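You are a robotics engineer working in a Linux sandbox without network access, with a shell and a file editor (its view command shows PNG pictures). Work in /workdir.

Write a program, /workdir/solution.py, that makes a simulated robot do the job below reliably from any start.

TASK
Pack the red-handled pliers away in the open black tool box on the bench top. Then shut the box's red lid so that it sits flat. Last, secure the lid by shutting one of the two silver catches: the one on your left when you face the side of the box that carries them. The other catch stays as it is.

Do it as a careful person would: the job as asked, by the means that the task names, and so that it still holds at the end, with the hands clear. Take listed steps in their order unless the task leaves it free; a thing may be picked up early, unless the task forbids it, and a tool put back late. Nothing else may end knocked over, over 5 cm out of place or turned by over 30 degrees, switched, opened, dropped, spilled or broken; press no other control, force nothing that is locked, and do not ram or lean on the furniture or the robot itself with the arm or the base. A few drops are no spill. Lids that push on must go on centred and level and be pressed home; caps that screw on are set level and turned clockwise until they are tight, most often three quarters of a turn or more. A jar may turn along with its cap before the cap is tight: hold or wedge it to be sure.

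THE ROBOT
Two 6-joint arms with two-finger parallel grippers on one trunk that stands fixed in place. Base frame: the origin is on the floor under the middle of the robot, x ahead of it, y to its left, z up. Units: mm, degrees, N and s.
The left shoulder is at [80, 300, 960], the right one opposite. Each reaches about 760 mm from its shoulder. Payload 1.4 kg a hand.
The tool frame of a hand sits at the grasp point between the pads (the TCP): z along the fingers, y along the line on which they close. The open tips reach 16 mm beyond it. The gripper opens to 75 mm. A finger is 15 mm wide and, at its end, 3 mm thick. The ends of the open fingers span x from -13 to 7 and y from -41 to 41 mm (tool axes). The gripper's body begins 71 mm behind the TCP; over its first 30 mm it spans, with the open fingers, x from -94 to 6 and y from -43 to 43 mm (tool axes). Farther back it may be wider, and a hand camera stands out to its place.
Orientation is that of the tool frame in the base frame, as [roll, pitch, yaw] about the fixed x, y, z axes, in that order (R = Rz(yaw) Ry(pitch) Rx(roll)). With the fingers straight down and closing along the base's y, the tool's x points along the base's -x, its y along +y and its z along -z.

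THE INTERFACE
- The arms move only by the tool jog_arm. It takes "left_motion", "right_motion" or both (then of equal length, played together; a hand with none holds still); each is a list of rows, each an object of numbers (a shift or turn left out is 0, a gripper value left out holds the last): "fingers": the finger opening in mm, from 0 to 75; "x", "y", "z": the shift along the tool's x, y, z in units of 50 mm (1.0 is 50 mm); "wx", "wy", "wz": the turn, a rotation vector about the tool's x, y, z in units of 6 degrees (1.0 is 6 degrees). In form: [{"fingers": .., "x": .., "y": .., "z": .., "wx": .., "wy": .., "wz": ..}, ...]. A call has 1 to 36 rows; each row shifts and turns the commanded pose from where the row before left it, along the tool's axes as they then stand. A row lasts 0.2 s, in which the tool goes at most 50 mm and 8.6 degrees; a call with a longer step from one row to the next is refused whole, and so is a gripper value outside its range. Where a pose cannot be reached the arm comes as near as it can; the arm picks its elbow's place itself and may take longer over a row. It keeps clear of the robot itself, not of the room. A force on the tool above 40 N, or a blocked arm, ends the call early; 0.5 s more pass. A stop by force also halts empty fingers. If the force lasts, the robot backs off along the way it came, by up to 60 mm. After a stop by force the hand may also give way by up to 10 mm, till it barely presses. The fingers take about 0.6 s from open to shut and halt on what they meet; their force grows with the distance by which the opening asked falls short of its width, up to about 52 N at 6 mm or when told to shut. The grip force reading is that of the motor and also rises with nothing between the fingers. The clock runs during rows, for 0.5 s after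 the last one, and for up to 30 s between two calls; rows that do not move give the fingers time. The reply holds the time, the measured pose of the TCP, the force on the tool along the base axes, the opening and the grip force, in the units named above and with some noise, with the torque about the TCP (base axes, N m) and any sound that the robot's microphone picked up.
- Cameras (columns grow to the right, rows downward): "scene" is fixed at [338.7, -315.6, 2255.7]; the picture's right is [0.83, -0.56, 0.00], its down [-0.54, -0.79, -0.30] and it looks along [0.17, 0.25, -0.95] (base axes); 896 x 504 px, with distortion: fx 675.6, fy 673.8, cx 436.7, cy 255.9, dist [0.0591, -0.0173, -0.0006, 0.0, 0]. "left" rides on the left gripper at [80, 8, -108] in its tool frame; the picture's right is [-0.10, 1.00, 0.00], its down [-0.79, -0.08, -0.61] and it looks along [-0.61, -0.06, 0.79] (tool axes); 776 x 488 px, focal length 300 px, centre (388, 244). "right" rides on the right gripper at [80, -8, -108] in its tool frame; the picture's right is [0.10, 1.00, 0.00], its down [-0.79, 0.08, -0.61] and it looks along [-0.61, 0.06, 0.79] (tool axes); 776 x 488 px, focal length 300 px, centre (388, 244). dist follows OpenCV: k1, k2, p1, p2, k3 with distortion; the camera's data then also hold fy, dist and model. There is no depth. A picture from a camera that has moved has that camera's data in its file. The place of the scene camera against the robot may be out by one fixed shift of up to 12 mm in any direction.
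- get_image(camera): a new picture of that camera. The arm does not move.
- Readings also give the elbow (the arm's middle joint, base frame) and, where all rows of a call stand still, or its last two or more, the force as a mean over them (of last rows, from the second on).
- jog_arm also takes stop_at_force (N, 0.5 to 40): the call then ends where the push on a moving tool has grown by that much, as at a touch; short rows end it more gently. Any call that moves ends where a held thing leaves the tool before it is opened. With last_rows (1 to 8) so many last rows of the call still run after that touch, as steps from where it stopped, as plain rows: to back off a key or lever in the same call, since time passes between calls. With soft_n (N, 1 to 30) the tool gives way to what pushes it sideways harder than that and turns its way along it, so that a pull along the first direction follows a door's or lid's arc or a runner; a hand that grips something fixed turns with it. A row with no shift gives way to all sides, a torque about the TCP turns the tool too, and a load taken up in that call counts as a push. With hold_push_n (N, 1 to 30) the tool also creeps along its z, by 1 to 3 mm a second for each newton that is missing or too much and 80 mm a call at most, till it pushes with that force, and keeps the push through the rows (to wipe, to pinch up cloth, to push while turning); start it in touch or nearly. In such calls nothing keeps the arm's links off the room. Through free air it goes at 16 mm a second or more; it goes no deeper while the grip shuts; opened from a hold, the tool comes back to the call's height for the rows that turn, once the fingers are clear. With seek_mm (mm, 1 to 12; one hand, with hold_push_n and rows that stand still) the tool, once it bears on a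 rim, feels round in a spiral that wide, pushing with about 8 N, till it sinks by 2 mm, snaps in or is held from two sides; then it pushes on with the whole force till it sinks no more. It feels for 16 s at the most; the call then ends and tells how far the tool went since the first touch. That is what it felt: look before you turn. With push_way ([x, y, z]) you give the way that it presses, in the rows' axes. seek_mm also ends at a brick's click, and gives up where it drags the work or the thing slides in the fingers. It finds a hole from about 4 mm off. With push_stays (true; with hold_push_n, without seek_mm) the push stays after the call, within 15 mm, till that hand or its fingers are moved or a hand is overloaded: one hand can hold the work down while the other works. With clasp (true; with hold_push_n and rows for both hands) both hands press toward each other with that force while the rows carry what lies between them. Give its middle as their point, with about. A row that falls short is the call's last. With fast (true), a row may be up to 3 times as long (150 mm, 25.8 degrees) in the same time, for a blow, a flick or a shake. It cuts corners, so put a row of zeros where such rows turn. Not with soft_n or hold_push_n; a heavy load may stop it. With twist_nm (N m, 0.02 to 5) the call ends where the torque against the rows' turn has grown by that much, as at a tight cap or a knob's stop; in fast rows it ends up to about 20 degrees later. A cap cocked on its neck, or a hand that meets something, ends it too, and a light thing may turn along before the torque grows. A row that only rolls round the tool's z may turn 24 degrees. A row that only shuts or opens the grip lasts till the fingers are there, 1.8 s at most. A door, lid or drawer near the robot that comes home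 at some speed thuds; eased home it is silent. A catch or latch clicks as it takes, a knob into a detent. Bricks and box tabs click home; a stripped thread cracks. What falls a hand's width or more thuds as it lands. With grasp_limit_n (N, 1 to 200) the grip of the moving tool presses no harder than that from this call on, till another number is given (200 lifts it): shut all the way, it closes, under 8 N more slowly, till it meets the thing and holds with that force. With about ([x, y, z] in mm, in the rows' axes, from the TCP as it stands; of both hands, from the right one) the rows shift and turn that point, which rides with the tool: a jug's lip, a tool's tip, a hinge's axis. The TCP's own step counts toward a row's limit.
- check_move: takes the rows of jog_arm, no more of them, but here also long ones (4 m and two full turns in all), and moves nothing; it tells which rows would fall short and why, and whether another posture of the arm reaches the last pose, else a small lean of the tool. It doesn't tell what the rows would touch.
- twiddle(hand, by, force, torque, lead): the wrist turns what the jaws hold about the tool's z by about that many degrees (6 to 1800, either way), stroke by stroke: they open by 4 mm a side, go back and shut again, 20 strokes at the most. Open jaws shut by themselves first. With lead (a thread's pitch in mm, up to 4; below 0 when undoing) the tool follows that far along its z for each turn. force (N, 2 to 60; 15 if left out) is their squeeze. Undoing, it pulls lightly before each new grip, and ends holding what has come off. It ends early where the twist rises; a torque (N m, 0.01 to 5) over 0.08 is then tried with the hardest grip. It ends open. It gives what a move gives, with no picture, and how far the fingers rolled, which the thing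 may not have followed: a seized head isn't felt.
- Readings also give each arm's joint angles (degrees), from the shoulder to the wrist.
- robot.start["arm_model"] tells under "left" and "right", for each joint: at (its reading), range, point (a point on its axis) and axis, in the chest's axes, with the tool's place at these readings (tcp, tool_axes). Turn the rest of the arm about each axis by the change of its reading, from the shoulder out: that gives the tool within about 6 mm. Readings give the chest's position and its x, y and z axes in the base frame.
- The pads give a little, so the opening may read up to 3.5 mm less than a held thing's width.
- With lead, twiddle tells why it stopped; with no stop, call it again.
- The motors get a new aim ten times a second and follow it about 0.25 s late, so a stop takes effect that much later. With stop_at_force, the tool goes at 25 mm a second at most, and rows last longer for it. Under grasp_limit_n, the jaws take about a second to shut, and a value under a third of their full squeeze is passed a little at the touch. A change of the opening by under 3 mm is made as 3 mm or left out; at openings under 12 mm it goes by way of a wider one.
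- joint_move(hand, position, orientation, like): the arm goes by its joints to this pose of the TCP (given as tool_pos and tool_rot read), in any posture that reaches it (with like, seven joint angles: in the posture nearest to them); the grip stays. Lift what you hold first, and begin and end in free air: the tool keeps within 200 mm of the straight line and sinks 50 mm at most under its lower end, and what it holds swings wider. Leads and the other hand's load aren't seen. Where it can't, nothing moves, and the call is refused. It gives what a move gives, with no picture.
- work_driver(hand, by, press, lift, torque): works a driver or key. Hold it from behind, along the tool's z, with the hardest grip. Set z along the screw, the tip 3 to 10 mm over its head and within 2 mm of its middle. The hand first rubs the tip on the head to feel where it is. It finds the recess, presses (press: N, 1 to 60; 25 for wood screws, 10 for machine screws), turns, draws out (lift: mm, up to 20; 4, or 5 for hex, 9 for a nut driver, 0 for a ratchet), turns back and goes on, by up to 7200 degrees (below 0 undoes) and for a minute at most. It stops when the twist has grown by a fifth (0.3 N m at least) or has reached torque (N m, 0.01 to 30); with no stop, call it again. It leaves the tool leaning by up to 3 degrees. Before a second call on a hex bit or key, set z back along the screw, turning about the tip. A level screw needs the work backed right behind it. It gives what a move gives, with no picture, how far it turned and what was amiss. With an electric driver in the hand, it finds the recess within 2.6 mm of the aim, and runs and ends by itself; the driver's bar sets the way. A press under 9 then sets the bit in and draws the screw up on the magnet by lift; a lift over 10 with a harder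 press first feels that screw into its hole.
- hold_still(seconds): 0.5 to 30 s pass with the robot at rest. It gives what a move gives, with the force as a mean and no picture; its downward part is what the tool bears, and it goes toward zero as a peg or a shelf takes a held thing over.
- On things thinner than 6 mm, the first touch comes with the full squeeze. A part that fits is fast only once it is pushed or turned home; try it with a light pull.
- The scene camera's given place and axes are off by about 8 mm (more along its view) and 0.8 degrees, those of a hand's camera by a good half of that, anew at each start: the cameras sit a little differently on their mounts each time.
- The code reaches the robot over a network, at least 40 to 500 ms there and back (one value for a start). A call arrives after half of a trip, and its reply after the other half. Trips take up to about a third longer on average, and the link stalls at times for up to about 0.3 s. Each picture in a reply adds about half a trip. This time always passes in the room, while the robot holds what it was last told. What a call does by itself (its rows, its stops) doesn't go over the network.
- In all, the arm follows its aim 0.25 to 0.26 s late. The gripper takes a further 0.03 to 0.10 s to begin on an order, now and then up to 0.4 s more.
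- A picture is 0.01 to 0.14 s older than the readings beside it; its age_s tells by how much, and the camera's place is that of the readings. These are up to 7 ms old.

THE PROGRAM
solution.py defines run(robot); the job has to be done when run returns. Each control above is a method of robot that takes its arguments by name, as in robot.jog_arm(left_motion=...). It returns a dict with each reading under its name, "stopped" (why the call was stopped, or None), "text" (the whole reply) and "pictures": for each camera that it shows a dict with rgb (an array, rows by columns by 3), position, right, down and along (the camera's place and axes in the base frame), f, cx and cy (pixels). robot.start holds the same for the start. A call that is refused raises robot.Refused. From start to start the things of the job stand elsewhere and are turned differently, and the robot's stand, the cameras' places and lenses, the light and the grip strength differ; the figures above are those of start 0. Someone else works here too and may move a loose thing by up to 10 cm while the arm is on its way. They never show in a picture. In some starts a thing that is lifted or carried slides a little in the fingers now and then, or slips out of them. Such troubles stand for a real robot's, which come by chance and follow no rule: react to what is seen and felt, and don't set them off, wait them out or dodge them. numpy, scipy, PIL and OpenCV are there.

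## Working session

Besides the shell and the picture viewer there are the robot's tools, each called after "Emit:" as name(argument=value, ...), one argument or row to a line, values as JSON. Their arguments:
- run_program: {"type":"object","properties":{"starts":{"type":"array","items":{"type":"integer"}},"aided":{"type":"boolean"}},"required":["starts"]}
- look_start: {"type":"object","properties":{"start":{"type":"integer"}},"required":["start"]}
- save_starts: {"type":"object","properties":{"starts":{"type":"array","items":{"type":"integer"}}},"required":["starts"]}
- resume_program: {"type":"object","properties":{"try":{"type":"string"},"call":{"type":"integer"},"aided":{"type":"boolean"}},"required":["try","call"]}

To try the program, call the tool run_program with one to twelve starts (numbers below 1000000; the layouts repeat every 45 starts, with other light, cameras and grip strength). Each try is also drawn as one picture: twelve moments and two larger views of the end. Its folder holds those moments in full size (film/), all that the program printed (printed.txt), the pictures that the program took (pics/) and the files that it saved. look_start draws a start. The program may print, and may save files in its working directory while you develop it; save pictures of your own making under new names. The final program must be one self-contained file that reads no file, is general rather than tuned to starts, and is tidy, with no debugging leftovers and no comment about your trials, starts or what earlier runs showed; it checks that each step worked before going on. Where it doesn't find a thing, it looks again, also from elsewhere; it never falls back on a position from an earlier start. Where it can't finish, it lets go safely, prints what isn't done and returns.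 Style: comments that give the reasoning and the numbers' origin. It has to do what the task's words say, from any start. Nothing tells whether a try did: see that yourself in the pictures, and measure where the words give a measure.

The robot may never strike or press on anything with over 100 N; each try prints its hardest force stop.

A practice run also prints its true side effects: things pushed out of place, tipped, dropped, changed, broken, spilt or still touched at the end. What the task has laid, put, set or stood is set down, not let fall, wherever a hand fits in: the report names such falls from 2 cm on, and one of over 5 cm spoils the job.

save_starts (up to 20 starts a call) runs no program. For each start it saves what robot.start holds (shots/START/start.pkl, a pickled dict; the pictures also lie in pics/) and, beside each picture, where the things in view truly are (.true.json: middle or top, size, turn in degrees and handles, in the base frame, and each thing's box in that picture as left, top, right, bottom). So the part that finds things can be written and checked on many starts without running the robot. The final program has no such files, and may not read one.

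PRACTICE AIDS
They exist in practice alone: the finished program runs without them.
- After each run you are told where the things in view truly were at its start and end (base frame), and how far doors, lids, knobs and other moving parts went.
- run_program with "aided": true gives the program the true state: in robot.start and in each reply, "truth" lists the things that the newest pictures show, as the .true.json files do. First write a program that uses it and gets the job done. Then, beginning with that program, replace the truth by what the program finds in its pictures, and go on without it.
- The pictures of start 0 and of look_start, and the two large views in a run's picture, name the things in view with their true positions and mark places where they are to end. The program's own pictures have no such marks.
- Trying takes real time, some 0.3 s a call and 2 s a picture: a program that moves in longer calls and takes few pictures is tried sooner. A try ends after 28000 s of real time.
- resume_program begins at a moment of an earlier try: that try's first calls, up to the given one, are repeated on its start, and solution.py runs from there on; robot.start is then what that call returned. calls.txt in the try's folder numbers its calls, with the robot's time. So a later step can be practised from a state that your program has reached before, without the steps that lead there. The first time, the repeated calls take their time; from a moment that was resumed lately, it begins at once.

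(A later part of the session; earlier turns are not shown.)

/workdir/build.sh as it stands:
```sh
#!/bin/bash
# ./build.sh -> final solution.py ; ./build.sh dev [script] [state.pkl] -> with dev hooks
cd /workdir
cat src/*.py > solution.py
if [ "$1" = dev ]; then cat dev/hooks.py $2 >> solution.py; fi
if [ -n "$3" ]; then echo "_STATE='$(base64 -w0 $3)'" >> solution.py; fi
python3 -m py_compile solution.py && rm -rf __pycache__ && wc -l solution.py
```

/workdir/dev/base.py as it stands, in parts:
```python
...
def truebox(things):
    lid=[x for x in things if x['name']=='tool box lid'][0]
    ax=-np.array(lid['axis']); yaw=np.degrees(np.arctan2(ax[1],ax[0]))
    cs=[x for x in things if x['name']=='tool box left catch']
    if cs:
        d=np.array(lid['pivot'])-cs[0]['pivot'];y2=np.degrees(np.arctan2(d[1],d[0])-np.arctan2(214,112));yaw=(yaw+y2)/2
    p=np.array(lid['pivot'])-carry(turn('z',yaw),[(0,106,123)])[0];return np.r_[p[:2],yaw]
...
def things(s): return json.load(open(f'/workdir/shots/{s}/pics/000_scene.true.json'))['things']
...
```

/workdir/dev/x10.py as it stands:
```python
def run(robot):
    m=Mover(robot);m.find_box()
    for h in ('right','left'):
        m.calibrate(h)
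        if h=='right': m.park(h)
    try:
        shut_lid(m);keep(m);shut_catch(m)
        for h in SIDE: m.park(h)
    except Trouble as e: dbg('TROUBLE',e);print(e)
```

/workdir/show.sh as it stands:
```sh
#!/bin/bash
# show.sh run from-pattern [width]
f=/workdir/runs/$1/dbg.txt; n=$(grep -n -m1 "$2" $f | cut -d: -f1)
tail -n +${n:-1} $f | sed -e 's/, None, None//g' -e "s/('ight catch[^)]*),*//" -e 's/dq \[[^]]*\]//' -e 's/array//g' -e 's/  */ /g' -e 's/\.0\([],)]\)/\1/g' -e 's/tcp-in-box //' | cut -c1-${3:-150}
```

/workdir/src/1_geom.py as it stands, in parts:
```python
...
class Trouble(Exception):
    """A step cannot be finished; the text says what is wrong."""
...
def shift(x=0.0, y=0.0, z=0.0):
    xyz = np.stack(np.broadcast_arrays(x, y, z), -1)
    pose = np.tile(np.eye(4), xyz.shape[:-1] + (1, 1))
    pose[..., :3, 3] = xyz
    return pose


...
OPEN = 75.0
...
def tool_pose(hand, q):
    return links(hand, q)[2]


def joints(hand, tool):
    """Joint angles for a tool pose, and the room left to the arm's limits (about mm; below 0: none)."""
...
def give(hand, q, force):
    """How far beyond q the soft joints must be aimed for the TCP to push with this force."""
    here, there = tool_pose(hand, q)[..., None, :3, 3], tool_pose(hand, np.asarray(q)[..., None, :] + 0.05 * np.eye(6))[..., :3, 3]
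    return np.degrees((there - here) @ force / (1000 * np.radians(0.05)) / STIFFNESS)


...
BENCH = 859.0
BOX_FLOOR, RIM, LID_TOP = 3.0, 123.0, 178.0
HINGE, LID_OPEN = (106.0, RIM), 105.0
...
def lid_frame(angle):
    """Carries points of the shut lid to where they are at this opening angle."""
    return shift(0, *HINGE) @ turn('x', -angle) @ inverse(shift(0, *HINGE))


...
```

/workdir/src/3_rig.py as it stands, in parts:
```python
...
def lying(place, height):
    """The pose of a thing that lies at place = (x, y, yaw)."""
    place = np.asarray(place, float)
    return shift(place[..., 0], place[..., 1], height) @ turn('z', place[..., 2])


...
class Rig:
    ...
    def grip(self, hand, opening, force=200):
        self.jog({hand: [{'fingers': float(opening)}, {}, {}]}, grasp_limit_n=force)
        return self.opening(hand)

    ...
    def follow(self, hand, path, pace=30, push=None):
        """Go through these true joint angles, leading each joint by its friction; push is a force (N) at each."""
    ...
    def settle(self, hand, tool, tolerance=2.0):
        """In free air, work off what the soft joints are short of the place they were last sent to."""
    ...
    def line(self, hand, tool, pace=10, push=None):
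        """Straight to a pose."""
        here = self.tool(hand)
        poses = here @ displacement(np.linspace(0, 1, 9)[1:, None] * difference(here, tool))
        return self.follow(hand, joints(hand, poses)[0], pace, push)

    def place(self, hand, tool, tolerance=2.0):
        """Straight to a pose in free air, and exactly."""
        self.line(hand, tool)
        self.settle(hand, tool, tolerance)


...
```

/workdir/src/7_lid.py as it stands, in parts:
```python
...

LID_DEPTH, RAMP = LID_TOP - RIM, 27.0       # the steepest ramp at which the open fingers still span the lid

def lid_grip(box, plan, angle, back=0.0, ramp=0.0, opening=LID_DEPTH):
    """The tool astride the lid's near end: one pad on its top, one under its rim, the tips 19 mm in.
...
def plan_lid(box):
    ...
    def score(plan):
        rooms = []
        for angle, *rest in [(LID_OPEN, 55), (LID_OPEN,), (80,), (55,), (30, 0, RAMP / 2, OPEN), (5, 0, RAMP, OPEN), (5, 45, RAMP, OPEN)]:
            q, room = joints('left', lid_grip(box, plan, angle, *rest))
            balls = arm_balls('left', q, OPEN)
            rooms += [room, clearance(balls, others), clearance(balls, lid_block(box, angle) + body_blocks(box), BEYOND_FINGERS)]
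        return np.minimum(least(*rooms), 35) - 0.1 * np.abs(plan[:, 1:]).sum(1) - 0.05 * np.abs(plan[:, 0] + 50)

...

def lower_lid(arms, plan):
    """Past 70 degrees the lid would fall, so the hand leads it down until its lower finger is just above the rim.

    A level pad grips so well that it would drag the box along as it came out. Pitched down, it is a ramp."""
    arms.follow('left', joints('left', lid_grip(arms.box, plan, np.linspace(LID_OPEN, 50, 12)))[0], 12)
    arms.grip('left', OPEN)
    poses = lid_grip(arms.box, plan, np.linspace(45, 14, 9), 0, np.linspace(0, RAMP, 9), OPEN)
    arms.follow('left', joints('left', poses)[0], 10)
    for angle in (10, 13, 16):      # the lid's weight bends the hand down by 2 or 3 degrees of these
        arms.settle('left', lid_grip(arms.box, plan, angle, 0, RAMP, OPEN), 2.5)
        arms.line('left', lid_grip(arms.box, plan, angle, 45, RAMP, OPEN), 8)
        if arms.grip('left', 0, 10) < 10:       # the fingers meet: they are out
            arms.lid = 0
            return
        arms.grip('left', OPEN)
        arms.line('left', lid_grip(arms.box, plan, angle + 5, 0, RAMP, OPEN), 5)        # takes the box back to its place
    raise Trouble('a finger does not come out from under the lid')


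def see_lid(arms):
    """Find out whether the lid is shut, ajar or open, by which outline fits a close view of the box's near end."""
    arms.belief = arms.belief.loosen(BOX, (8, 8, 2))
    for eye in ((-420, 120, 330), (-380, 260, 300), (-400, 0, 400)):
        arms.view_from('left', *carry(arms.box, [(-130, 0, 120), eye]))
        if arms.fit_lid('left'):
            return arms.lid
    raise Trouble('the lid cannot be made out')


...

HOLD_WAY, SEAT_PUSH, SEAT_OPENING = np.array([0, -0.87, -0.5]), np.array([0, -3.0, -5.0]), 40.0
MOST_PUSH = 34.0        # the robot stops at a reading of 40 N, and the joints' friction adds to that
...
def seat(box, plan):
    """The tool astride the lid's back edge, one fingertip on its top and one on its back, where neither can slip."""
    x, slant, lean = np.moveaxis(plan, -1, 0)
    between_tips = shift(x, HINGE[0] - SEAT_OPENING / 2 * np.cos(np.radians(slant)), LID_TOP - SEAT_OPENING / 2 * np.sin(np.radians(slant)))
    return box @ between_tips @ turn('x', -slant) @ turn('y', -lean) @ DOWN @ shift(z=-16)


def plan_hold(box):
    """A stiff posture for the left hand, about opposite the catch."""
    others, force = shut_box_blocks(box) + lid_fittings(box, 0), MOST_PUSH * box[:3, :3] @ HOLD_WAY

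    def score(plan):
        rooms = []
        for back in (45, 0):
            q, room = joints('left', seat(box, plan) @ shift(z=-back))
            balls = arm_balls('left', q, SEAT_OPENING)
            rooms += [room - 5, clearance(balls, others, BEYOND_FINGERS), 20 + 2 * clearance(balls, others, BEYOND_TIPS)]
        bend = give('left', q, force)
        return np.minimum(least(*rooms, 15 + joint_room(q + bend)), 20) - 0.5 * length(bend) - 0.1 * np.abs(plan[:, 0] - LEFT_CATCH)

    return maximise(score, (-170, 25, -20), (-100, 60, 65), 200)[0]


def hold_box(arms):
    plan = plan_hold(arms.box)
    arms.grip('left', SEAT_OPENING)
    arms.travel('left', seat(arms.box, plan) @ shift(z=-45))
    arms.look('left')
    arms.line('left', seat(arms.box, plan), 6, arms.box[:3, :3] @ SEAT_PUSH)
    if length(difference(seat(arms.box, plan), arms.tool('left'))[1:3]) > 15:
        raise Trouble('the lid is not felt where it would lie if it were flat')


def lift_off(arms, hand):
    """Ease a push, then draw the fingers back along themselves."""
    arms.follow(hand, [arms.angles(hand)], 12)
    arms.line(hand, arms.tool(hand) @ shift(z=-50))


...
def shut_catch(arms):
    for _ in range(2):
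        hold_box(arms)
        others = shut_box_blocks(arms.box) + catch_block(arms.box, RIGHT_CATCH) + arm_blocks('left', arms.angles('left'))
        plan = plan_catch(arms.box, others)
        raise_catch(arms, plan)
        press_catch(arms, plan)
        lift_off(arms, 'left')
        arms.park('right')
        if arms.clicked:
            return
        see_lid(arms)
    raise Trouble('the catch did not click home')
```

```bash
cd /workdir && for s in 20 22 2 29; do echo "--- $s"; ./show.sh 027_start$s "== lower_lid" 150 | grep -E "truth|squeeze|STOP|push|settle|grip left|TROUBLE"; done
```

```text
--- 20
 #28 grip left (75,) {} -> 74.8 0.2
 #32 settle 3x err [-0.6 -0.7 -0.7]
 #33 ['left'] STOP/TEXT None ['heard: thud']
 #34 grip left (0, 10) {} -> 0.0 0.1
 #35 truth pliers@[660, -310, 868]/19.0/1 x lid=-0.0 catch=90.0 ol box@[693, -38, 921]/19.0/0
 #39 grip left (40,) {} -> 40.0 0.1
 #42 t=98 l to [ 534.7 28.5 1028.2] err [ -8.4 10.2 -39. ] F [-6.8, 4.4, -1.1] w 39.8 ('push', [1, -3, -5])
TROUBLE the lid is not felt where it would lie if it were flat
--- 22
 #29 grip left (75,) {} -> 75.0 0.7
 #34 settle 4x err [ 0.8 -0.6 -0.3]
 #35 ['left'] STOP/TEXT None ['heard: thud']
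 #36 grip left (0, 10) {} -> 0.0 11.6
 #37 truth pliers@[670, -185, 868]/-127.0/1 x lid=-0.0 catch=90.0 ol box@[710, 191, 921]/19.0/0
 #41 grip left (40,) {} -> 40.0 0.1
 #44 t=109 l to [ 578.6 263.4 1028.4] err [ -0.9 10.6 -26.3] F [-0.8, 4.4, 1] w 39.8 ('push', [1, -3, -5])
TROUBLE the lid is not felt where it would lie if it were flat
--- 2
 #28 grip left (75,) {} -> 74.8 0.6
 #32 settle 3x err [ 0.2 -1.3 0.4]
 #33 ['left'] STOP/TEXT None ['heard: thud']
 #34 grip left (0, 10) {} -> 0.0 17.3
 #35 truth pliers@[691, -287, 868]/-6.0/1 x lid=-0.0 catch=90.0 ol box@[694, -46, 921]/11.0/0
 #39 grip left (40,) {} -> 40.0 0.0
 #42 t=109 l to [ 551.1 40.1 1028.5] err [ -5. 10.7 -34.4] F [-6.5, 4, -1.7] w 39.8 ('push', [1, -3, -5])
TROUBLE the lid is not felt where it would lie if it were flat
--- 29
 #28 grip left (75,) {} -> 74.9 1.1
 #29 ['left'] STOP/TEXT None ['heard: thud']
 #31 settle 2x err [-0.7 -0.5 -0. ]
 #33 grip left (0, 10) {} -> 0.0 14.2
 #34 truth pliers@[671, -328, 868]/69.0/1 x lid=-0.0 catch=90.0 ol box@[717, 41, 921]/-30.0/0
 #38 grip left (40,) {} -> 40.0 0.1
 #41 t=104 l to [ 660.6 198.5 1024.2] err [-3.7 5. 4.2] F [-8.2, 3.5, 3.1] w 40.6 ('push', [-1, -3, -5])
 #42 truth pliers@[671, -328, 868]/69.0/1 x lid=-0.0 catch=90.0 ol box@[717, 39, 921]/-30.0/0
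 #49 truth pliers@[671, -328, 868]/69.0/1 x lid=-0.0 catch=5.8 ol box@[717, 39, 921]/-30.0/0
 #51 settle 1x err [ 0.2 -0.1 1.7]
 #52 t=130 r to [ 551.9 -24.3 1008. ] err [-6.3 4.1 9.1] F [-8.6, -4.7, 0.6] w 0.0 ('push', [2, 4, 0])
 #53 ['left', 'right'] STOP/TEXT None ['heard: click']
 #53 squeeze ('left', 9, ([-114.7, 98. , 165. ])) ('right', 9, ([-120.2, -124.1, 160. ]))
 #56 truth pliers@[671, -328, 868]/69.0/1 x lid=-0.0 catch=0.0 ol box@[717, 39, 921]/-30.0/0
 #60 truth pliers@[671, -328, 868]/69.0/1 x lid=-0.0 catch=0.0 ol box@[717, 39, 921]/-30.0/0
```

```bash
cd /workdir; ./show.sh 027_start29 "== take_lid" 200 | head -24; sed -n '/== lower_lid/,/KEPT/p' runs/027_start29/dbg.txt | grep " to " | cut -c1-200;  ./show.sh 027_start2 "== lower_lid" 200 | head -8; ./show.sh 027_start20 "== lower_lid" 200 | head -8
```

```text
== take_lid #19
 #20 grip left (75,) {} -> 74.9 0.1
 #21 t=51 l to [ 577.8 331.4 1125.7] err [ 0.6 0.4 -0.4] F [4.8, 1, 1.4] w 74.9 
 #22 look left True (30, 33, ([-0.3, 0.6, 0. , -0.1, -0.1, -0.1])) tries 1 box [705.1 53.7 -30.8] moved [ 0.4 -1.2 0.5] [-1. -0.4 -0. 1.1 -0.2 -0.2]
 #23 t=54 l to [ 595.3 320.6 1125.7] err [-0.7 -0.4 -1.6] F [-4, -1.1, -1.5] w 74.9 
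 #23 settle 0x err [-0.7 -0.4 -1.6]
 #24 t=56 l to [ 625.3 302.7 1125.7] err [-0.8 0.8 0.5] F [-3.1, -0.6, 1.4] w 74.9 
 #25 grip left (0, 10) {} -> 55.1 11.8
 #26 truth pliers@[671, -328, 868]/69.0/1 x lid=105.0 catch=90.0 ol box@[706, 47, 921]/-31.0/0
== lower_lid #26
 #27 t=63 l to [ 550.4 177.1 1119.3] err [ 4.1 1.9 -0.8] F [4.7, 0, 1.3] w 54.9 
 #28 grip left (75,) {} -> 74.9 1.1
 #29 ['left'] STOP/TEXT None ['heard: thud']
 #29 t=69 l to [ 531.7 113.2 1050.9] err [ -9.5 7.6 -21.4] F [-6.5, 4.5, -2.9] w 74.9 
 #31 settle 2x err [-0.7 -0.5 -0. ]
 #32 t=76 l to [ 496.8 132.9 1060.8] err [ 7.3 -9.1 12.2] F [4.5, -1.4, 2] w 74.9 
 #33 grip left (0, 10) {} -> 0.0 14.2
 #34 truth pliers@[671, -328, 868]/69.0/1 x lid=-0.0 catch=90.0 ol box@[717, 41, 921]/-30.0/0
 #35 t=90 l to [ 477.3 297.8 1098.9] err [-0.1 -0.2 -0. ] F [-3.9, -4, -2.6] w 0.0 
 #36 look left True (160, 162, ([ 2. , 0.1, 0.7, -0.4, -0.1, 0.7])) tries 1 box [718.7 46.6 -29.4] moved [-12. 6.9 -2.1] [-0.8 -0.4 0. 1. 0.3 -0. ]
 #37 fit_lid True 0 [(160, 162), (47, 160), (41, 160), (41, 157)] [718.8 46.7 -29.3]
 KEPT 37
== shut_catch #37
== hold_box #37
   #27 t=63 l to [ 550.4  177.1 1119.3] err [ 4.1  1.9 -0.8] dq [-0.   0.7 -0.6 -0.1  0.8 -0.6] F [4.7, 0.0, 1.3] w 54.9 
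   #29 t=69 l to [ 531.7  113.2 1050.9] err [ -9.5   7.6 -21.4] dq [-0.3  0.   0.7  4.1  0.3  0.5] F [-6.5, 4.5, -2.9] w 74.9 
   #32 t=76 l to [ 496.8  132.9 1060.8] err [ 7.3 -9.1 12.2] dq [ 0.5  0.9 -1.  -3.  -0.5  0.4] F [4.5, -1.4, 2.0] w 74.9 
   #35 t=90 l to [ 477.3  297.8 1098.9] err [-0.1 -0.2 -0. ] dq [ 0.   0.  -0.2  0.3  0.2 -0. ] F [-3.9, -4.0, -2.6] w 0.0 
== lower_lid #26
 #27 t=71 l to [ 487.2 -43.9 1119.2] err [ 0.4 -1.3 -0.8] F [-2.5, 4.3, -2.1] w 54.7 
 #28 grip left (75,) {} -> 74.8 0.6
 #29 t=77 l to [ 514.4 -104.6 1050.8] err [ -4.2 -0.9 -23.7] F [-5, 7.8, -6.6] w 75.0 
 #32 settle 3x err [ 0.2 -1.3 0.4]
 #33 ['left'] STOP/TEXT None ['heard: thud']
 #33 t=85 l to [ 475.1 -112.2 1060.8] err [ 8.1 -6.6 18.6] F [-0.5, -0.3, -2] w 74.7 
 #34 grip left (0, 10) {} -> 0.0 17.3
== lower_lid #26
 #27 t=64 l to [ 480.4 -65.3 1113.6] err [0.3 0.8 3.6] F [-1.3, 5.2, -0.7] w 54.7 
 #28 grip left (75,) {} -> 74.8 0.2
 #29 t=70 l to [ 515.2 -119.3 1049.1] err [ -4. -1. -21.1] F [-5.1, 7.5, -5.7] w 75.0 
 #32 settle 3x err [-0.6 -0.7 -0.7]
 #33 ['left'] STOP/TEXT None ['heard: thud']
 #33 t=77 l to [ 477.3 -132.3 1059.5] err [ 8.1 -4.4 19.3] F [3.9, -4.9, 0.2] w 74.8 
 #34 grip left (0, 10) {} -> 0.0 0.1
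```

View /workdir/runs/027_start29/film.png

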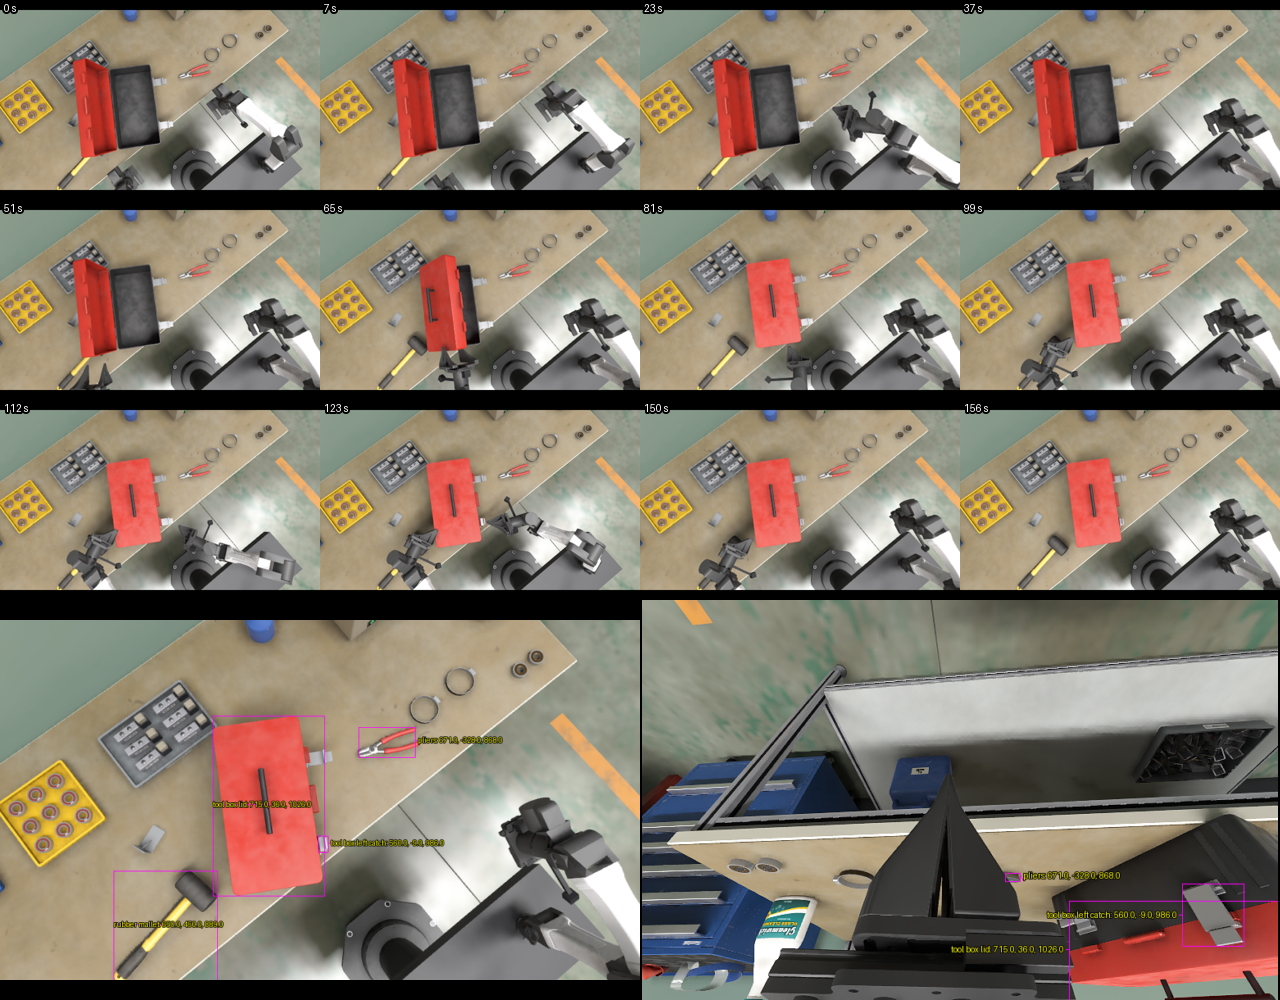

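```bash
cd /workdir && cat > dev/t32.py <<'E'
exec(open('dev/base.py').read())
for n,pl in ((2,(-50,0,-11)),(20,(-32,6,-19)),(29,(-50,0,0))):
    box=lying(truebox(things(n)),BENCH);T=lid_grip(box,np.array(pl,float),14,0,27,75);q=joints('left',T)[0]
    nrm=(box@lid_frame(14))[:3,2]
    for f in (nrm,np.array([0,0,1.])):
        g=give('left',q,4*f);print(n,g,(tool_pose('left',q-g)-T)[:3,3])
E
python3 dev/t32.py; grep -A1 "#29 t\|#29 \[" runs/027_start2/dbg.txt runs/027_start20/dbg.txt | grep dq | cut -c1-200
```

```text
2 [-0.3 -1.7 -1.  -2.3  2.4 -0.9] [ -5.8  -4.9 -32.9]
2 [ 0.  -1.7 -1.1 -3.   1.7 -0.9] [ -4.6   0.7 -33.7]
20 [-0.2 -1.7 -1.  -2.3  2.4 -0.9] [ -5.   -4.7 -32.7]
20 [ 0.  -1.7 -1.1 -3.   1.6 -0.9] [ -4.1   0.4 -33.6]
29 [-0.4 -1.4 -1.3 -4.9  1.  -0.9] [-15.5  -0.1 -40.1]
29 [ 0.  -1.4 -1.3 -5.   0.  -0.9] [-13.4   5.4 -40.8]
runs/027_start2/dbg.txt:   #29 t=77 l to [ 514.4 -104.6 1050.8] err [ -4.2  -0.9 -23.7] dq [ 0.2  1.2  0.9  2.  -1.1  0.6] F [-5.0, 7.8, -6.6] w 75.0 
runs/027_start20/dbg.txt:   #29 t=70 l to [ 515.2 -119.3 1049.1] err [ -4.   -1.  -21.1] dq [ 0.2  1.   0.7  2.1 -1.   0.4] F [-5.1, 7.5, -5.7] w 75.0 
```

```bash
cd /workdir && python3 - <<'E'
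s=open('src/7_lid.py').read()
s=s.replace("LID_DEPTH, RAMP = LID_TOP - RIM, 27.0       # the steepest ramp at which the open fingers still span the lid",
"LID_DEPTH, RAMP = LID_TOP - RIM, 23.0       # on a steeper ramp the lid slides off by itself")
s=s.replace("(80,), (55,), (30, 0, RAMP / 2, OPEN), (5, 0, RAMP, OPEN)","(80,), (55,), (25,), (5, 0, RAMP, OPEN)")
a=s.index('def lower_lid');b=s.index('def see_lid')
s=s[:a]+'''def lid_load(box, angle):
    """The force that bears the lid at that grip, going by the arm's sag under it. It is in balance at 70 degrees."""
    return 3.2 * np.cos(np.radians(np.asarray(angle)[..., None] + 20)) * (box @ lid_frame(angle))[..., :3, 2]


def lower_lid(arms, plan):
    """Lead the lid down until the lower finger is just above the rim, and draw that finger out.

    A level pad grips so well that it would drag the box along. Pitched down, it is a ramp."""
    angles = np.linspace(LID_OPEN, 22, 17)
    arms.follow('left', joints('left', lid_grip(arms.box, plan, angles))[0], 12, lid_load(arms.box, angles))
    arms.grip('left', OPEN)
    for angle in (10, 13, 16):      # the lid's weight bends the fingers down by 2 or 3 degrees of these
        arms.line('left', lid_grip(arms.box, plan, angle, 0, RAMP, OPEN), 8, lid_load(arms.box, angle))
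        arms.settle('left', lid_grip(arms.box, plan, angle, 0, RAMP, OPEN), 4)
        arms.line('left', lid_grip(arms.box, plan, angle, 45, RAMP, OPEN), 8, lid_load(arms.box, angle))
        if arms.grip('left', 0, 10) < 10:       # the fingers meet: they are out
            arms.lid = 0
            return
        arms.grip('left', OPEN)
    raise Trouble('a finger does not come out from under the lid')


'''+s[b:]
s=s.replace("np.array([0, -3.0, -5.0]), 40.0","np.array([0, -2.0, -4.0]), 50.0")
s=s.replace("(-170, 25, -20), (-100, 60, 65)","(-170, 25, -20), (-100, 50, 65)")
s=s.replace('''    arms.line('left', seat(arms.box, plan), 6, arms.box[:3, :3] @ SEAT_PUSH)
''','''    arms.place('left', seat(arms.box, plan) @ shift(z=-10), 3)
    arms.line('left', seat(arms.box, plan), 8, arms.box[:3, :3] @ SEAT_PUSH)
''')
s=s.replace('''        raise Trouble('the lid is not felt where''','''        lift_off(arms, 'left')
        raise Trouble('the lid is not felt where''')
open('src/7_lid.py','w').write(s)
E
./build.sh dev dev/x10.py && timeout 500 python3 dev/sim.py 20 29
```

```text
1245 solution.py
the catch did not click home
20 dry ok 10.4
the catch did not click home
29 dry ok 12.1
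```

Emit:
run_program(
  starts=[20,22,2,29],
  aided=true,
)

```text
start 20: the program ran to its end; ended at 151 s after 62 calls; force stops 0; side effects: none; picture: runs/028_start20/film.png
truly, at the start (base frame, mm): pliers middle [660.0, -310.0, 868.0], turned 19.0 degrees; tool box top [691.0, -36.0, 863.0], turned 18.0 degrees; tool box lid middle [637.0, 131.0, 1078.0], turned to 105.0 degrees (shut 0.0, open 105.0); tool box left catch middle [628.0, -206.0, 939.0], turned to 90.0 degrees (shut 0.0, open 90.0); rubber mallet middle [650.0, 350.0, 889.0], turned -80.0 degrees; tool box middle [691.0, -36.0, 921.0], turned 18.0 degrees; oily hose clamp middle [680.0, -576.0, 866.0], turned 0.0 degrees; vice screw bar middle [465.0, 700.0, 906.0], turned to -0.0 degrees (shut 0.0, open 200.0); vice jaw middle [540.0, 700.0, 930.0], slid to -0.0 (shut 0.0, open 80.0)
truly, at the end (base frame, mm): pliers middle [660.0, -310.0, 868.0], turned 19.0 degrees; tool box lid middle [690.0, -38.0, 1026.0], turned to -0.0 degrees (shut 0.0, open 105.0); tool box left catch middle [617.0, -182.0, 986.0], turned to 0.0 degrees (shut 0.0, open 90.0); rubber mallet middle [650.0, 350.0, 889.0], turned -80.0 degrees; vice screw bar middle [465.0, 700.0, 906.0], turned to -0.0 degrees (shut 0.0, open 200.0)
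truly, parts that move: tool box lid turns from 0 (shut) to 105 (open) degrees: 105 at the start, -0 to 105 on the way, -0 at the end; tool box left catch turns from 0 (shut) to 90 (open) degrees: 90 at the start, -0 to 90 on the way, 0 at the end; vice screw bar turns from 0 (shut) to 200 (open) degrees: -0 at the start, -0 to -0 on the way, -0 at the end; vice jaw slides from 0 (shut) to 80 (open) mm: -0 at the start, -0 to -0 on the way, -0 at the end; tool box right catch turns from 0 (shut) to 90 (open) degrees: 90 at the start, 90 to 90 on the way, 90 at the end

start 22: the program ran to its end; ended at 251 s after 104 calls; force stops 0; side effects: none; picture: runs/028_start22/film.png
truly, at the start (base frame, mm): pliers middle [670.0, -185.0, 868.0], turned -127.0 degrees; tool box top [707.0, 194.0, 863.0], turned 18.0 degrees; tool box lid middle [654.0, 361.0, 1078.0], turned to 105.0 degrees (shut 0.0, open 105.0); tool box left catch middle [643.0, 24.0, 939.0], turned to 90.0 degrees (shut 0.0, open 90.0); oily hose clamp middle [680.0, -376.0, 866.0], turned 0.0 degrees; oily hose clamp middle [680.0, -506.0, 866.0], turned 0.0 degrees; rubber mallet middle [650.0, 550.0, 889.0], turned -80.0 degrees; greasy bearing middle [600.0, -650.0, 866.0], turned 0.0 degrees; tool box middle [707.0, 194.0, 921.0], turned 18.0 degrees
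truly, at the end (base frame, mm): pliers middle [670.0, -185.0, 868.0], turned -127.0 degrees; tool box lid middle [709.0, 191.0, 1026.0], turned to -0.0 degrees (shut 0.0, open 105.0); tool box left catch middle [638.0, 44.0, 985.0], turned to 3.6 degrees (shut 0.0, open 90.0); tool box middle [707.0, 194.0, 921.0], turned 18.0 degrees; oily hose clamp middle [680.0, -376.0, 866.0], turned 0.0 degrees
truly, parts that move: tool box lid turns from 0 (shut) to 105 (open) degrees: 105 at the start, -0 to 105 on the way, -0 at the end; tool box left catch turns from 0 (shut) to 90 (open) degrees: 90 at the start, 3.2 to 90 on the way, 3.6 at the end; tool box right catch turns from 0 (shut) to 90 (open) degrees: 90 at the start, 90 to 90 on the way, 90 at the end
the catch did not click home

start 2: the program ran to its end; ended at 176 s after 68 calls; force stops 0; side effects: none; picture: runs/028_start2/film.png
truly, at the start (base frame, mm): pliers middle [691.0, -287.0, 868.0], turned -6.0 degrees; tool box top [692.0, -43.0, 863.0], turned 10.0 degrees; tool box lid middle [663.0, 130.0, 1078.0], turned to 105.0 degrees (shut 0.0, open 105.0); tool box left catch middle [605.0, -203.0, 939.0], turned to 90.0 degrees (shut 0.0, open 90.0); rubber mallet middle [650.0, 350.0, 889.0], turned -80.0 degrees; tool box middle [692.0, -43.0, 921.0], turned 10.0 degrees; oily hose clamp middle [680.0, -576.0, 866.0], turned 0.0 degrees; vice screw bar middle [465.0, 700.0, 906.0], turned to -0.0 degrees (shut 0.0, open 200.0); vice jaw middle [540.0, 700.0, 930.0], slid to -0.0 (shut 0.0, open 80.0)
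truly, at the end (base frame, mm): pliers middle [691.0, -287.0, 868.0], turned -6.0 degrees; tool box lid middle [692.0, -47.0, 1026.0], turned to -0.0 degrees (shut 0.0, open 105.0); tool box left catch middle [601.0, -180.0, 986.0], turned to 0.0 degrees (shut 0.0, open 90.0); rubber mallet middle [650.0, 350.0, 889.0], turned -80.0 degrees; vice screw bar middle [465.0, 700.0, 906.0], turned to -0.0 degrees (shut 0.0, open 200.0)
truly, parts that move: tool box lid turns from 0 (shut) to 105 (open) degrees: 105 at the start, -0 to 105 on the way, -0 at the end; tool box left catch turns from 0 (shut) to 90 (open) degrees: 90 at the start, -0 to 90 on the way, 0 at the end; vice screw bar turns from 0 (shut) to 200 (open) degrees: -0 at the start, -0 to -0 on the way, -0 at the end; vice jaw slides from 0 (shut) to 80 (open) mm: -0 at the start, -0 to -0 on the way, -0 at the end; tool box right catch turns from 0 (shut) to 90 (open) degrees: 90 at the start, 90 to 90 on the way, 90 at the end

start 29: the program ran to its end; ended at 158 s after 62 calls; force stops 0; side effects: none; picture: runs/028_start29/film.png
truly, at the start (base frame, mm): pliers middle [671.0, -328.0, 868.0], turned 69.0 degrees; tool box top [706.0, 47.0, 863.0], turned -31.0 degrees; tool box lid middle [796.0, 198.0, 1078.0], turned to 105.0 degrees (shut 0.0, open 105.0); tool box left catch middle [537.0, -19.0, 939.0], turned to 90.0 degrees (shut 0.0, open 90.0); rubber mallet middle [650.0, 450.0, 889.0], turned -80.0 degrees; oily hose clamp middle [680.0, -476.0, 866.0], turned 0.0 degrees; tool box right catch middle [729.0, -133.0, 939.0], turned to 90.0 degrees (shut 0.0, open 90.0); tool box middle [706.0, 47.0, 921.0], turned -31.0 degrees; oily hose clamp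 middle [680.0, -606.0, 866.0], turned 0.0 degrees
truly, at the end (base frame, mm): pliers middle [671.0, -328.0, 868.0], turned 69.0 degrees; tool box lid middle [701.0, 45.0, 1026.0], turned to -0.0 degrees (shut 0.0, open 105.0); tool box left catch middle [546.0, 2.0, 986.0], turned to 0.0 degrees (shut 0.0, open 90.0); rubber mallet middle [650.0, 450.0, 889.0], turned -80.0 degrees
truly, parts that move: tool box lid turns from 0 (shut) to 105 (open) degrees: 105 at the start, -0 to 105 on the way, -0 at the end; tool box left catch turns from 0 (shut) to 90 (open) degrees: 90 at the start, -0 to 90 on the way, 0 at the end; tool box right catch turns from 0 (shut) to 90 (open) degrees: 90 at the start, 90 to 90 on the way, 90 at the end
```

```bash
cd /workdir && for s in 20 22 2 29; do echo "--- $s"; ./show.sh 028_start$s "== lower_lid" 150 | grep -E "truth|squeeze|STOP|push|settle|TROUBLE" | sed 's/pliers@[^ ]* [^ ]* [^ ]* x//'; done
```

```text
--- 20
 #27 t=65 l to [ 499.3 -122.3 1066. ] err [0.1 2.3 4. ] F [-3.3, 7.5, -1.8] w 54.7 ('push', [-0, 1, 2])
 #29 t=70 l to [ 517.2 -130.7 1042. ] err [-0.4 3.4 1.9] F [-3.7, 5.9, -4.8] w 75.0 ('push', [-0, 0, 3])
 #29 settle 0x err [-0.4 3.4 1.9]
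 #30 ['left'] STOP/TEXT None ['heard: thud']
 #30 t=72 l to [ 476.8 -140.5 1059.3] err [ 1.2 6. 11.1] F [-0.4, 1.9, -2.5] w 74.8 ('push', [-0, 0, 3])
 #32 truth  lid=-0.0 catch=90.0 ol box@[689, -34, 921]/17.0/0
 #39 settle 0x err [-0.7 1.6 1.8]
 #40 t=94 l to [ 535.5 25.9 1027.8] err [-1.4 -0.5 0.9] F [-6.3, 3.7, 2.1] w 49.9 ('push', [1, -2, -4])
 #41 truth  lid=-0.0 catch=90.0 ol box@[689, -35, 921]/17.0/0
 #48 truth  lid=-0.0 catch=6.7 ol box@[689, -35, 921]/17.0/0
 #49 settle 0x err [-1. 1.2 0.3]
 #50 t=114 r to [ 610.1 -202.7 1011.7] err [-2.3 -0.8 -4.3] F [7.6, -8.2, 0.2] w 0.0 ('push', [-2, 5, 0])
 #51 squeeze ('left', 11, ([-111.5, 89.3, 159.8])) ('right', 9, ([-108.4, -128.8, 142.2]))
 #52 squeeze ('left', 15, ([-110.7, 89.3, 159.7])) ('right', 13, ([-108.9, -128.5, 143.8]))
 #53 squeeze ('left', 19, ([-110.2, 89.4, 159.8])) ('right', 17, ([-107.9, -128.8, 144.5]))
 #54 ['left', 'right'] STOP/TEXT None ['heard: click']
 #54 squeeze ('left', 22, ([-109.9, 89.8, 159.9])) ('right', 21, ([-108.7, -125.6, 145.7]))
 #55 ['right'] STOP/TEXT stopped in row 5 (left hand): the held thing left the tool; the commanded pose is now the measured one []
 #57 truth  lid=-0.0 catch=0.0 ol box@[689, -34, 921]/17.0/0
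 #61 truth  lid=-0.0 catch=0.0 ol box@[689, -34, 921]/17.0/0
--- 22
 #31 t=76 l to [ 540.1 112.2 1065.9] err [-1.3 2.8 -2.8] F [-3.7, 3.3, -2.2] w 55.0 ('push', [-0, 1, 2])
 #33 t=81 l to [ 558. 103.7 1041.9] err [-1.7 3.4 -2.7] F [-6.1, 5.2, -5.8] w 75.0 ('push', [-0, 0, 3])
 #34 settle 1x err [-1.8 1. -3.2]
 #35 ['left'] STOP/TEXT None ['heard: thud']
 #35 t=85 l to [ 517.6 94. 1059.2] err [ 3.6 1.1 16.5] F [2.4, -3, -1.1] w 75.0 ('push', [-0, 0, 3])
 #37 truth  lid=-0.0 catch=90.0 ol box@[707, 194, 921]/18.0/0
 #44 settle 0x err [ 0.6 0.9 -1.3]
 #45 t=109 l to [ 577.1 261.1 1027.9] err [ 0.4 -2.6 0.8] F [-0.1, 3.3, 5.6] w 49.9 ('push', [1, -2, -4])
 #46 truth  lid=-0.0 catch=90.0 ol box@[707, 193, 921]/18.0/0
 #53 truth  lid=-0.0 catch=3.6 ol box@[707, 193, 921]/18.0/0
 #57 settle 3x err [-0.1 0.6 -0.6]
 #58 t=134 r to [ 649.2 26.5 1008.1] err [-2.6 -2. -5.9] F [6.9, -4.4, -0.6] w 0.0 ('push', [-2, 5, 0])
 #59 squeeze ('left', 11, ([-111.8, 87.7, 159.4])) ('right', 9, ([-112.2, -128.9, 143.2]))
 #60 squeeze ('left', 15, ([-111.6, 87.7, 159.4])) ('right', 13, ([-112.1, -128.7, 143.5]))
 #61 squeeze ('left', 19, ([-111.3, 87.8, 159.5])) ('right', 17, ([-111.9, -128.6, 143.9]))
 #62 ['left', 'right'] STOP/TEXT stopped in row 13 (right hand): the arm was blocked; the commanded pose is now the measured one []
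 #62 squeeze ('left', 22, ([-110.7, 87.2, 161. ])) ('right', 21, ([-109.8, -129.3, 141.4]))
 #65 truth  lid=-0.0 catch=3.6 ol box@[707, 194, 921]/18.0/0
 #77 settle 2x err [-0.3 -0.6 -0.8]
 #78 t=189 l to [ 575.4 259.9 1027.9] err [-1.6 -3.9 0.6] F [3.8, 2, 5.8] w 49.8 ('push', [1, -2, -4])
 #79 truth  lid=-0.0 catch=3.6 ol box@[707, 193, 921]/18.0/0
 #86 truth  lid=-0.0 catch=3.6 ol box@[707, 193, 921]/18.0/0
 #90 settle 3x err [-0.5 -0.2 0.9]
 #91 t=214 r to [ 648. 26.9 1008.4] err [-4. -2.2 -5. ] F [1, -4.7, -1.7] w 0.0 ('push', [-2, 5, 0])
 #92 squeeze ('left', 11, ([-114.3, 86.8, 159.7])) ('right', 9, ([-114.1, -128.5, 144.2]))
 #93 squeeze ('left', 15, ([-114. , 86.9, 159.7])) ('right', 13, ([-114.3, -128.1, 144.6]))
 #94 squeeze ('left', 19, ([-113.8, 87. , 159.7])) ('right', 17, ([-114.1, -127.9, 144.9]))
 #95 ['left', 'right'] STOP/TEXT stopped in row 13 (right hand): the arm was blocked; the commanded pose is now the measured one []
 #95 squeeze ('left', 22, ([-113.1, 87.1, 160.7])) ('right', 21, ([-111.8, -128.8, 141.9]))
 #98 truth  lid=-0.0 catch=3.6 ol box@[707, 194, 921]/18.0/0
TROUBLE the catch did not click home
--- 2
 #27 t=73 l to [ 496.1 -97.4 1065.9] err [ 0.1 1.2 -0. ] F [-3.7, 6.3, -2.6] w 54.7 ('push', [-0, 1, 2])
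 #29 t=78 l to [ 512.6 -108.2 1041.9] err [-0.5 1.5 -0.2] F [-4.7, 5.9, -4.4] w 75.0 ('push', [-0, 0, 3])
 #29 settle 0x err [-0.5 1.5 -0.2]
 #30 ['left'] STOP/TEXT None ['heard: thud']
 #30 t=80 l to [ 471.2 -112.3 1059.2] err [ 2. 5.8 14.7] F [2.8, -6.2, 2] w 74.7 ('push', [-0, 0, 3])
 #32 truth  lid=-0.0 catch=90.0 ol box@[692, -43, 921]/10.0/0
 #43 settle 4x err [2.1 0.3 1.5]
 #44 t=109 l to [ 552.1 38.1 1027.9] err [-2.4 1.7 1.1] F [-0.5, 1.7, 5.2] w 50.3 ('push', [0, -2, -4])
 #45 truth  lid=-0.0 catch=90.0 ol box@[692, -43, 921]/10.0/0
 #52 truth  lid=-0.0 catch=12.0 ol box@[692, -43, 921]/10.0/0
 #54 settle 1x err [-0.2 0.7 -1.5]
 #55 t=131 r to [ 594.3 -197.4 1007.7] err [-3.2 0.9 -1.8] F [5.4, -5.7, -1.8] w 0.0 ('push', [-1, 5, 0])
 #56 squeeze ('left', 11, ([-111.5, 90.3, 159.8])) ('right', 9, ([-112.6, -126.3, 147.6]))
 #57 squeeze ('left', 15, ([-110.6, 90.7, 160. ])) ('right', 13, ([-112.6, -126.3, 147.7]))
 #58 squeeze ('left', 19, ([-110.3, 90.7, 160. ])) ('right', 17, ([-112.5, -126.3, 147.7]))
 #59 squeeze ('left', 22, ([-109.6, 90.4, 160.3])) ('right', 21, ([-112.4, -126.3, 147.6]))
 #60 ['left', 'right'] STOP/TEXT stopped in row 15 (right hand): the arm was blocked; the commanded pose is now the measured one ['heard: click']
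 #60 squeeze ('left', 26, ([-109.7, 89.9, 161.5])) ('right', 25, ([-106.9, -124.2, 149.1]))
 #63 truth  lid=-0.0 catch=0.0 ol box@[692, -43, 921]/10.0/0
 #67 truth  lid=-0.0 catch=0.0 ol box@[692, -43, 921]/10.0/0
--- 29
 #27 t=64 l to [ 523.2 129.4 1065.9] err [3.1 2.7 0.9] F [2.6, -1.2, -0.6] w 54.6 ('push', [0, 1, 2])
 #29 t=69 l to [ 528.6 110.4 1041.9] err [ 0.5 1.7 -0.9] F [-5.3, 2.7, -4.7] w 74.9 ('push', [0, 0, 3])
 #29 settle 0x err [ 0.5 1.7 -0.9]
 #30 ['left'] STOP/TEXT None ['heard: thud']
 #30 t=72 l to [ 494.7 134.3 1059.2] err [ 6.9 0.1 25.9] F [3.6, -2.3, 0.6] w 74.6 ('push', [0, 0, 3])
 #32 truth  lid=-0.0 catch=90.0 ol box@[703, 48, 921]/-31.0/0
 #40 settle 1x err [0.1 0.2 1.7]
 #41 t=102 l to [ 645.9 201. 1023.9] err [-3. 5.3 3.2] F [-0.6, 3.9, 5.7] w 50.4 ('push', [-1, -2, -4])
 #42 truth  lid=-0.0 catch=90.0 ol box@[703, 48, 921]/-31.0/0
 #49 truth  lid=-0.0 catch=5.5 ol box@[703, 48, 921]/-31.0/0
 #51 settle 1x err [ 0.9 -0.1 1.5]
 #52 t=127 r to [ 537.9 -14.3 1007.6] err [-4.8 3.5 7.4] F [-8.9, -6.4, 1.5] w 0.0 ('push', [3, 4, 0])
 #53 squeeze ('left', 11, ([-115. , 93.4, 162.6])) ('right', 9, ([-118.7, -124.8, 157.7]))
 #54 ['left', 'right'] STOP/TEXT None ['heard: click']
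 #54 squeeze ('left', 15, ([-114.5, 93.3, 162.1])) ('right', 13, ([-118.5, -123.5, 158.2]))
 #57 truth  lid=-0.0 catch=0.0 ol box@[703, 48, 921]/-31.0/0
 #58 ['left'] STOP/TEXT stopped in row 6 (left hand): the held thing left the tool; the commanded pose is now the measured one []
 #61 truth  lid=-0.0 catch=0.0 ol box@[703, 48, 921]/-31.0/0
```

```bash
cd /workdir
cat dev/x9.py; cat runs/021_start12/dbg.txt | cut -c1-260 | tail -22
```

```text
def run(robot):
    m=Mover(robot);m.find_box();g='right';m.grip(g,0);keys=('x','y','z','wx','wy','wz')
    def rep(*a):
        d=difference(tool_pose(g,m.read_angles(g)),tool_pose(g,m.command[g]))
        dbg('  PUSH',*a,'t',m.reading['clock'],m.reading[g+'_wrist_force'],'dq',m.command[g]-m.read_angles(g),'pos',round(length(d[:3])),'rot',round(length(d[3:]),1),m.reading['stopped'])
    def rows(q,fs):
        P=tool_pose(g,np.array([m.command[g]]+[q+give(g,q,np.array([0,0,-f*1.])) for f in fs]))
        r=[dict(zip(keys,s.tolist())) for s in difference(P[:-1],P[1:])/(50,50,50,6,6,6)]
        ok=m.jog(g,r)
        if ok: m.command[g]=q+give(g,q,np.array([0,0,-fs[-1]*1.]))
        return ok
    for tilt,mode in ((40,'slow'),(20,'slow'),(40,'pulse'),(40,'ramp')):
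        T=pointing(np.array([530,-330,872.]),0,tilt)
        m.line(g,shift(z=70)@T,20);m.place(g,shift(z=20)@T);m.line(g,shift(z=-2)@T,6,np.array([0,0,-3.]));q=m.read_angles(g);dbg('MODE',tilt,mode,q)
        rows(q,[4,6,8,10]);rep(10)
        if mode=='slow':
            for f in range(11,37):
                ok=rows(q,[f-.5,f,f,f,f,f]);rep(f)
                if not ok: break
        if mode=='pulse':
            for fs in ([13,16,19,16,13,10],[14,18,22,18,14,10],[14,18,22,22,22,18,14,10],[14,18,22,26,26,22,18,14,10],[14,18,22,26]):
                ok=rows(q,fs);rep(fs)
                if not ok: break
        if mode=='ramp':
            ok=rows(q,list(range(11,35)));rep('ramp')
        if ok: rows(q,[22,18,14,10,6,2])
        m.line(g,shift(z=90)@T,20)
        d=difference(tool_pose(g,m.read_angles(g)),tool_pose(g,m.command[g]));dbg('  PUSH free',d);m.command[g]=m.read_angles(g)+m.lag[g]
    dbg(list(m.reading))
   #62 t=132 r to [ 530. -330.  870.] err [-10.9   0.4   0.6] dq [-0.1 -0.8 -0.3  3.7 -0.  -0.1] F [-2.6, -0.1, 10.3] w 0.0 ('push', [0.0, 0.0, -3.0])
MODE 40 pulse [ -4.4  23.3 107.4  12.   87.2  -3.4]
  PUSH 10 t 133.7 [-1.8, 0.8, 9.3] dq [0.1 3.1 2.5 5.8 0.3 0.1] pos 63 rot 11.4 None
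  PUSH [13, 16, 19, 16, 13, 10] t 135.7 [-4.7, 0.0, 8.0] dq [-0.1  3.3  2.   6.4  0.3  0.2] pos 63 rot 11.7 None
  PUSH [14, 18, 22, 18, 14, 10] t 137.8 [-1.4, -0.9, 10.8] dq [-0.1  3.3  2.   6.6  0.1  0.2] pos 63 rot 11.8 None
  PUSH [14, 18, 22, 22, 22, 18, 14, 10] t 140.2 [-2.3, 0.0, 10.1] dq [-0.1  3.2  2.2  6.2 -0.   0.1] pos 63 rot 11.6 None
  PUSH [14, 18, 22, 26, 26, 22, 18, 14, 10] t 142.9 [-0.5, 1.5, 8.4] dq [-0.1  3.4  1.7  6.8  0.1  0.2] pos 63 rot 11.9 None
   #68 right STOP/TEXT stopped in row 4 (right hand): the arm was blocked (hand on something outside); the commanded pose is now the measured one []
  PUSH [14, 18, 22, 26] t 145.1 [-0.1, 0.2, 2.7] dq [0. 0. 0. 0. 0. 0.] pos 0 rot 0.0 stopped in row 4 (right hand): the arm was blocked (hand on something outside); the commanded pose is now the measured one
   #69 t=148 r to [ 530. -330.  962.] err [ -6.6   0.6 -16.7] dq [-0.1  1.9 -0.5  2.2 -0.3 -0.1] F [-0.5, -0.2, -1.9] w 0.0 
  PUSH free [-18.2   1.8 -13.4   0.1  -4.1   0. ]
   #70 t=149 r to [ 530. -330.  942.] err [ 0.5 -0.7  1.6] dq [ 0.1 -0.1 -0.1 -0.   0.5  0.2] F [5.0, -0.4, 0.7] w 0.0 
   #71 t=152 r to [ 530. -330.  892.] err [ 1.2 -1.   5.6] dq [-0.1 -0.6 -0.1  0.1 -0.   0.2] F [-0.1, 0.3, 2.4] w 0.0 
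   #72 settle 1x err [-0.9  0.2 -0.4]
   #73 t=157 r to [ 530. -330.  870.] err [-11.6   1.2   0.3] dq [ 0.1 -0.9 -0.2  3.8  0.1 -0.1] F [-3.1, 0.5, 13.0] w 0.0 ('push', [0.0, 0.0, -3.0])
MODE 40 ramp [ -4.2  23.2 107.5  12.   87.3  -3.4]
  PUSH 10 t 158.2 [2.8, -0.6, 8.4] dq [ 0.1  3.2  2.5  5.8  0.1 -0.2] pos 63 rot 11.5 None
   #75 right STOP/TEXT stopped in row 24 (right hand): the arm was blocked (hand on something outside); the commanded pose is now the measured one []
  PUSH ramp t 164.6 [-3.1, 0.1, 3.4] dq [0. 0. 0. 0. 0. 0.] pos 0 rot 0.0 stopped in row 24 (right hand): the arm was blocked (hand on something outside); the commanded pose is now the measured one
   #76 t=167 r to [ 530. -330.  962.] err [ -7.7   1.  -16.5] dq [ 0.1  2.4 -1.6  3.9  0.2 -0.2] F [0.1, -0.9, -2.6] w 0.0 
  PUSH free [-18.7  -0.7 -13.   -0.1  -5.1  -0.2]
['stopped', 'text', 'clock', 'left_tool_pos', 'left_tool_rot', 'left_wrist_force', 'left_moment', 'left_width', 'left_grip_force', 'left_joint angles', 'left_elbow', 'right_tool_pos', 'right_tool_rot', 'right_wrist_force', 'right_moment', 'right_width', 'right
```

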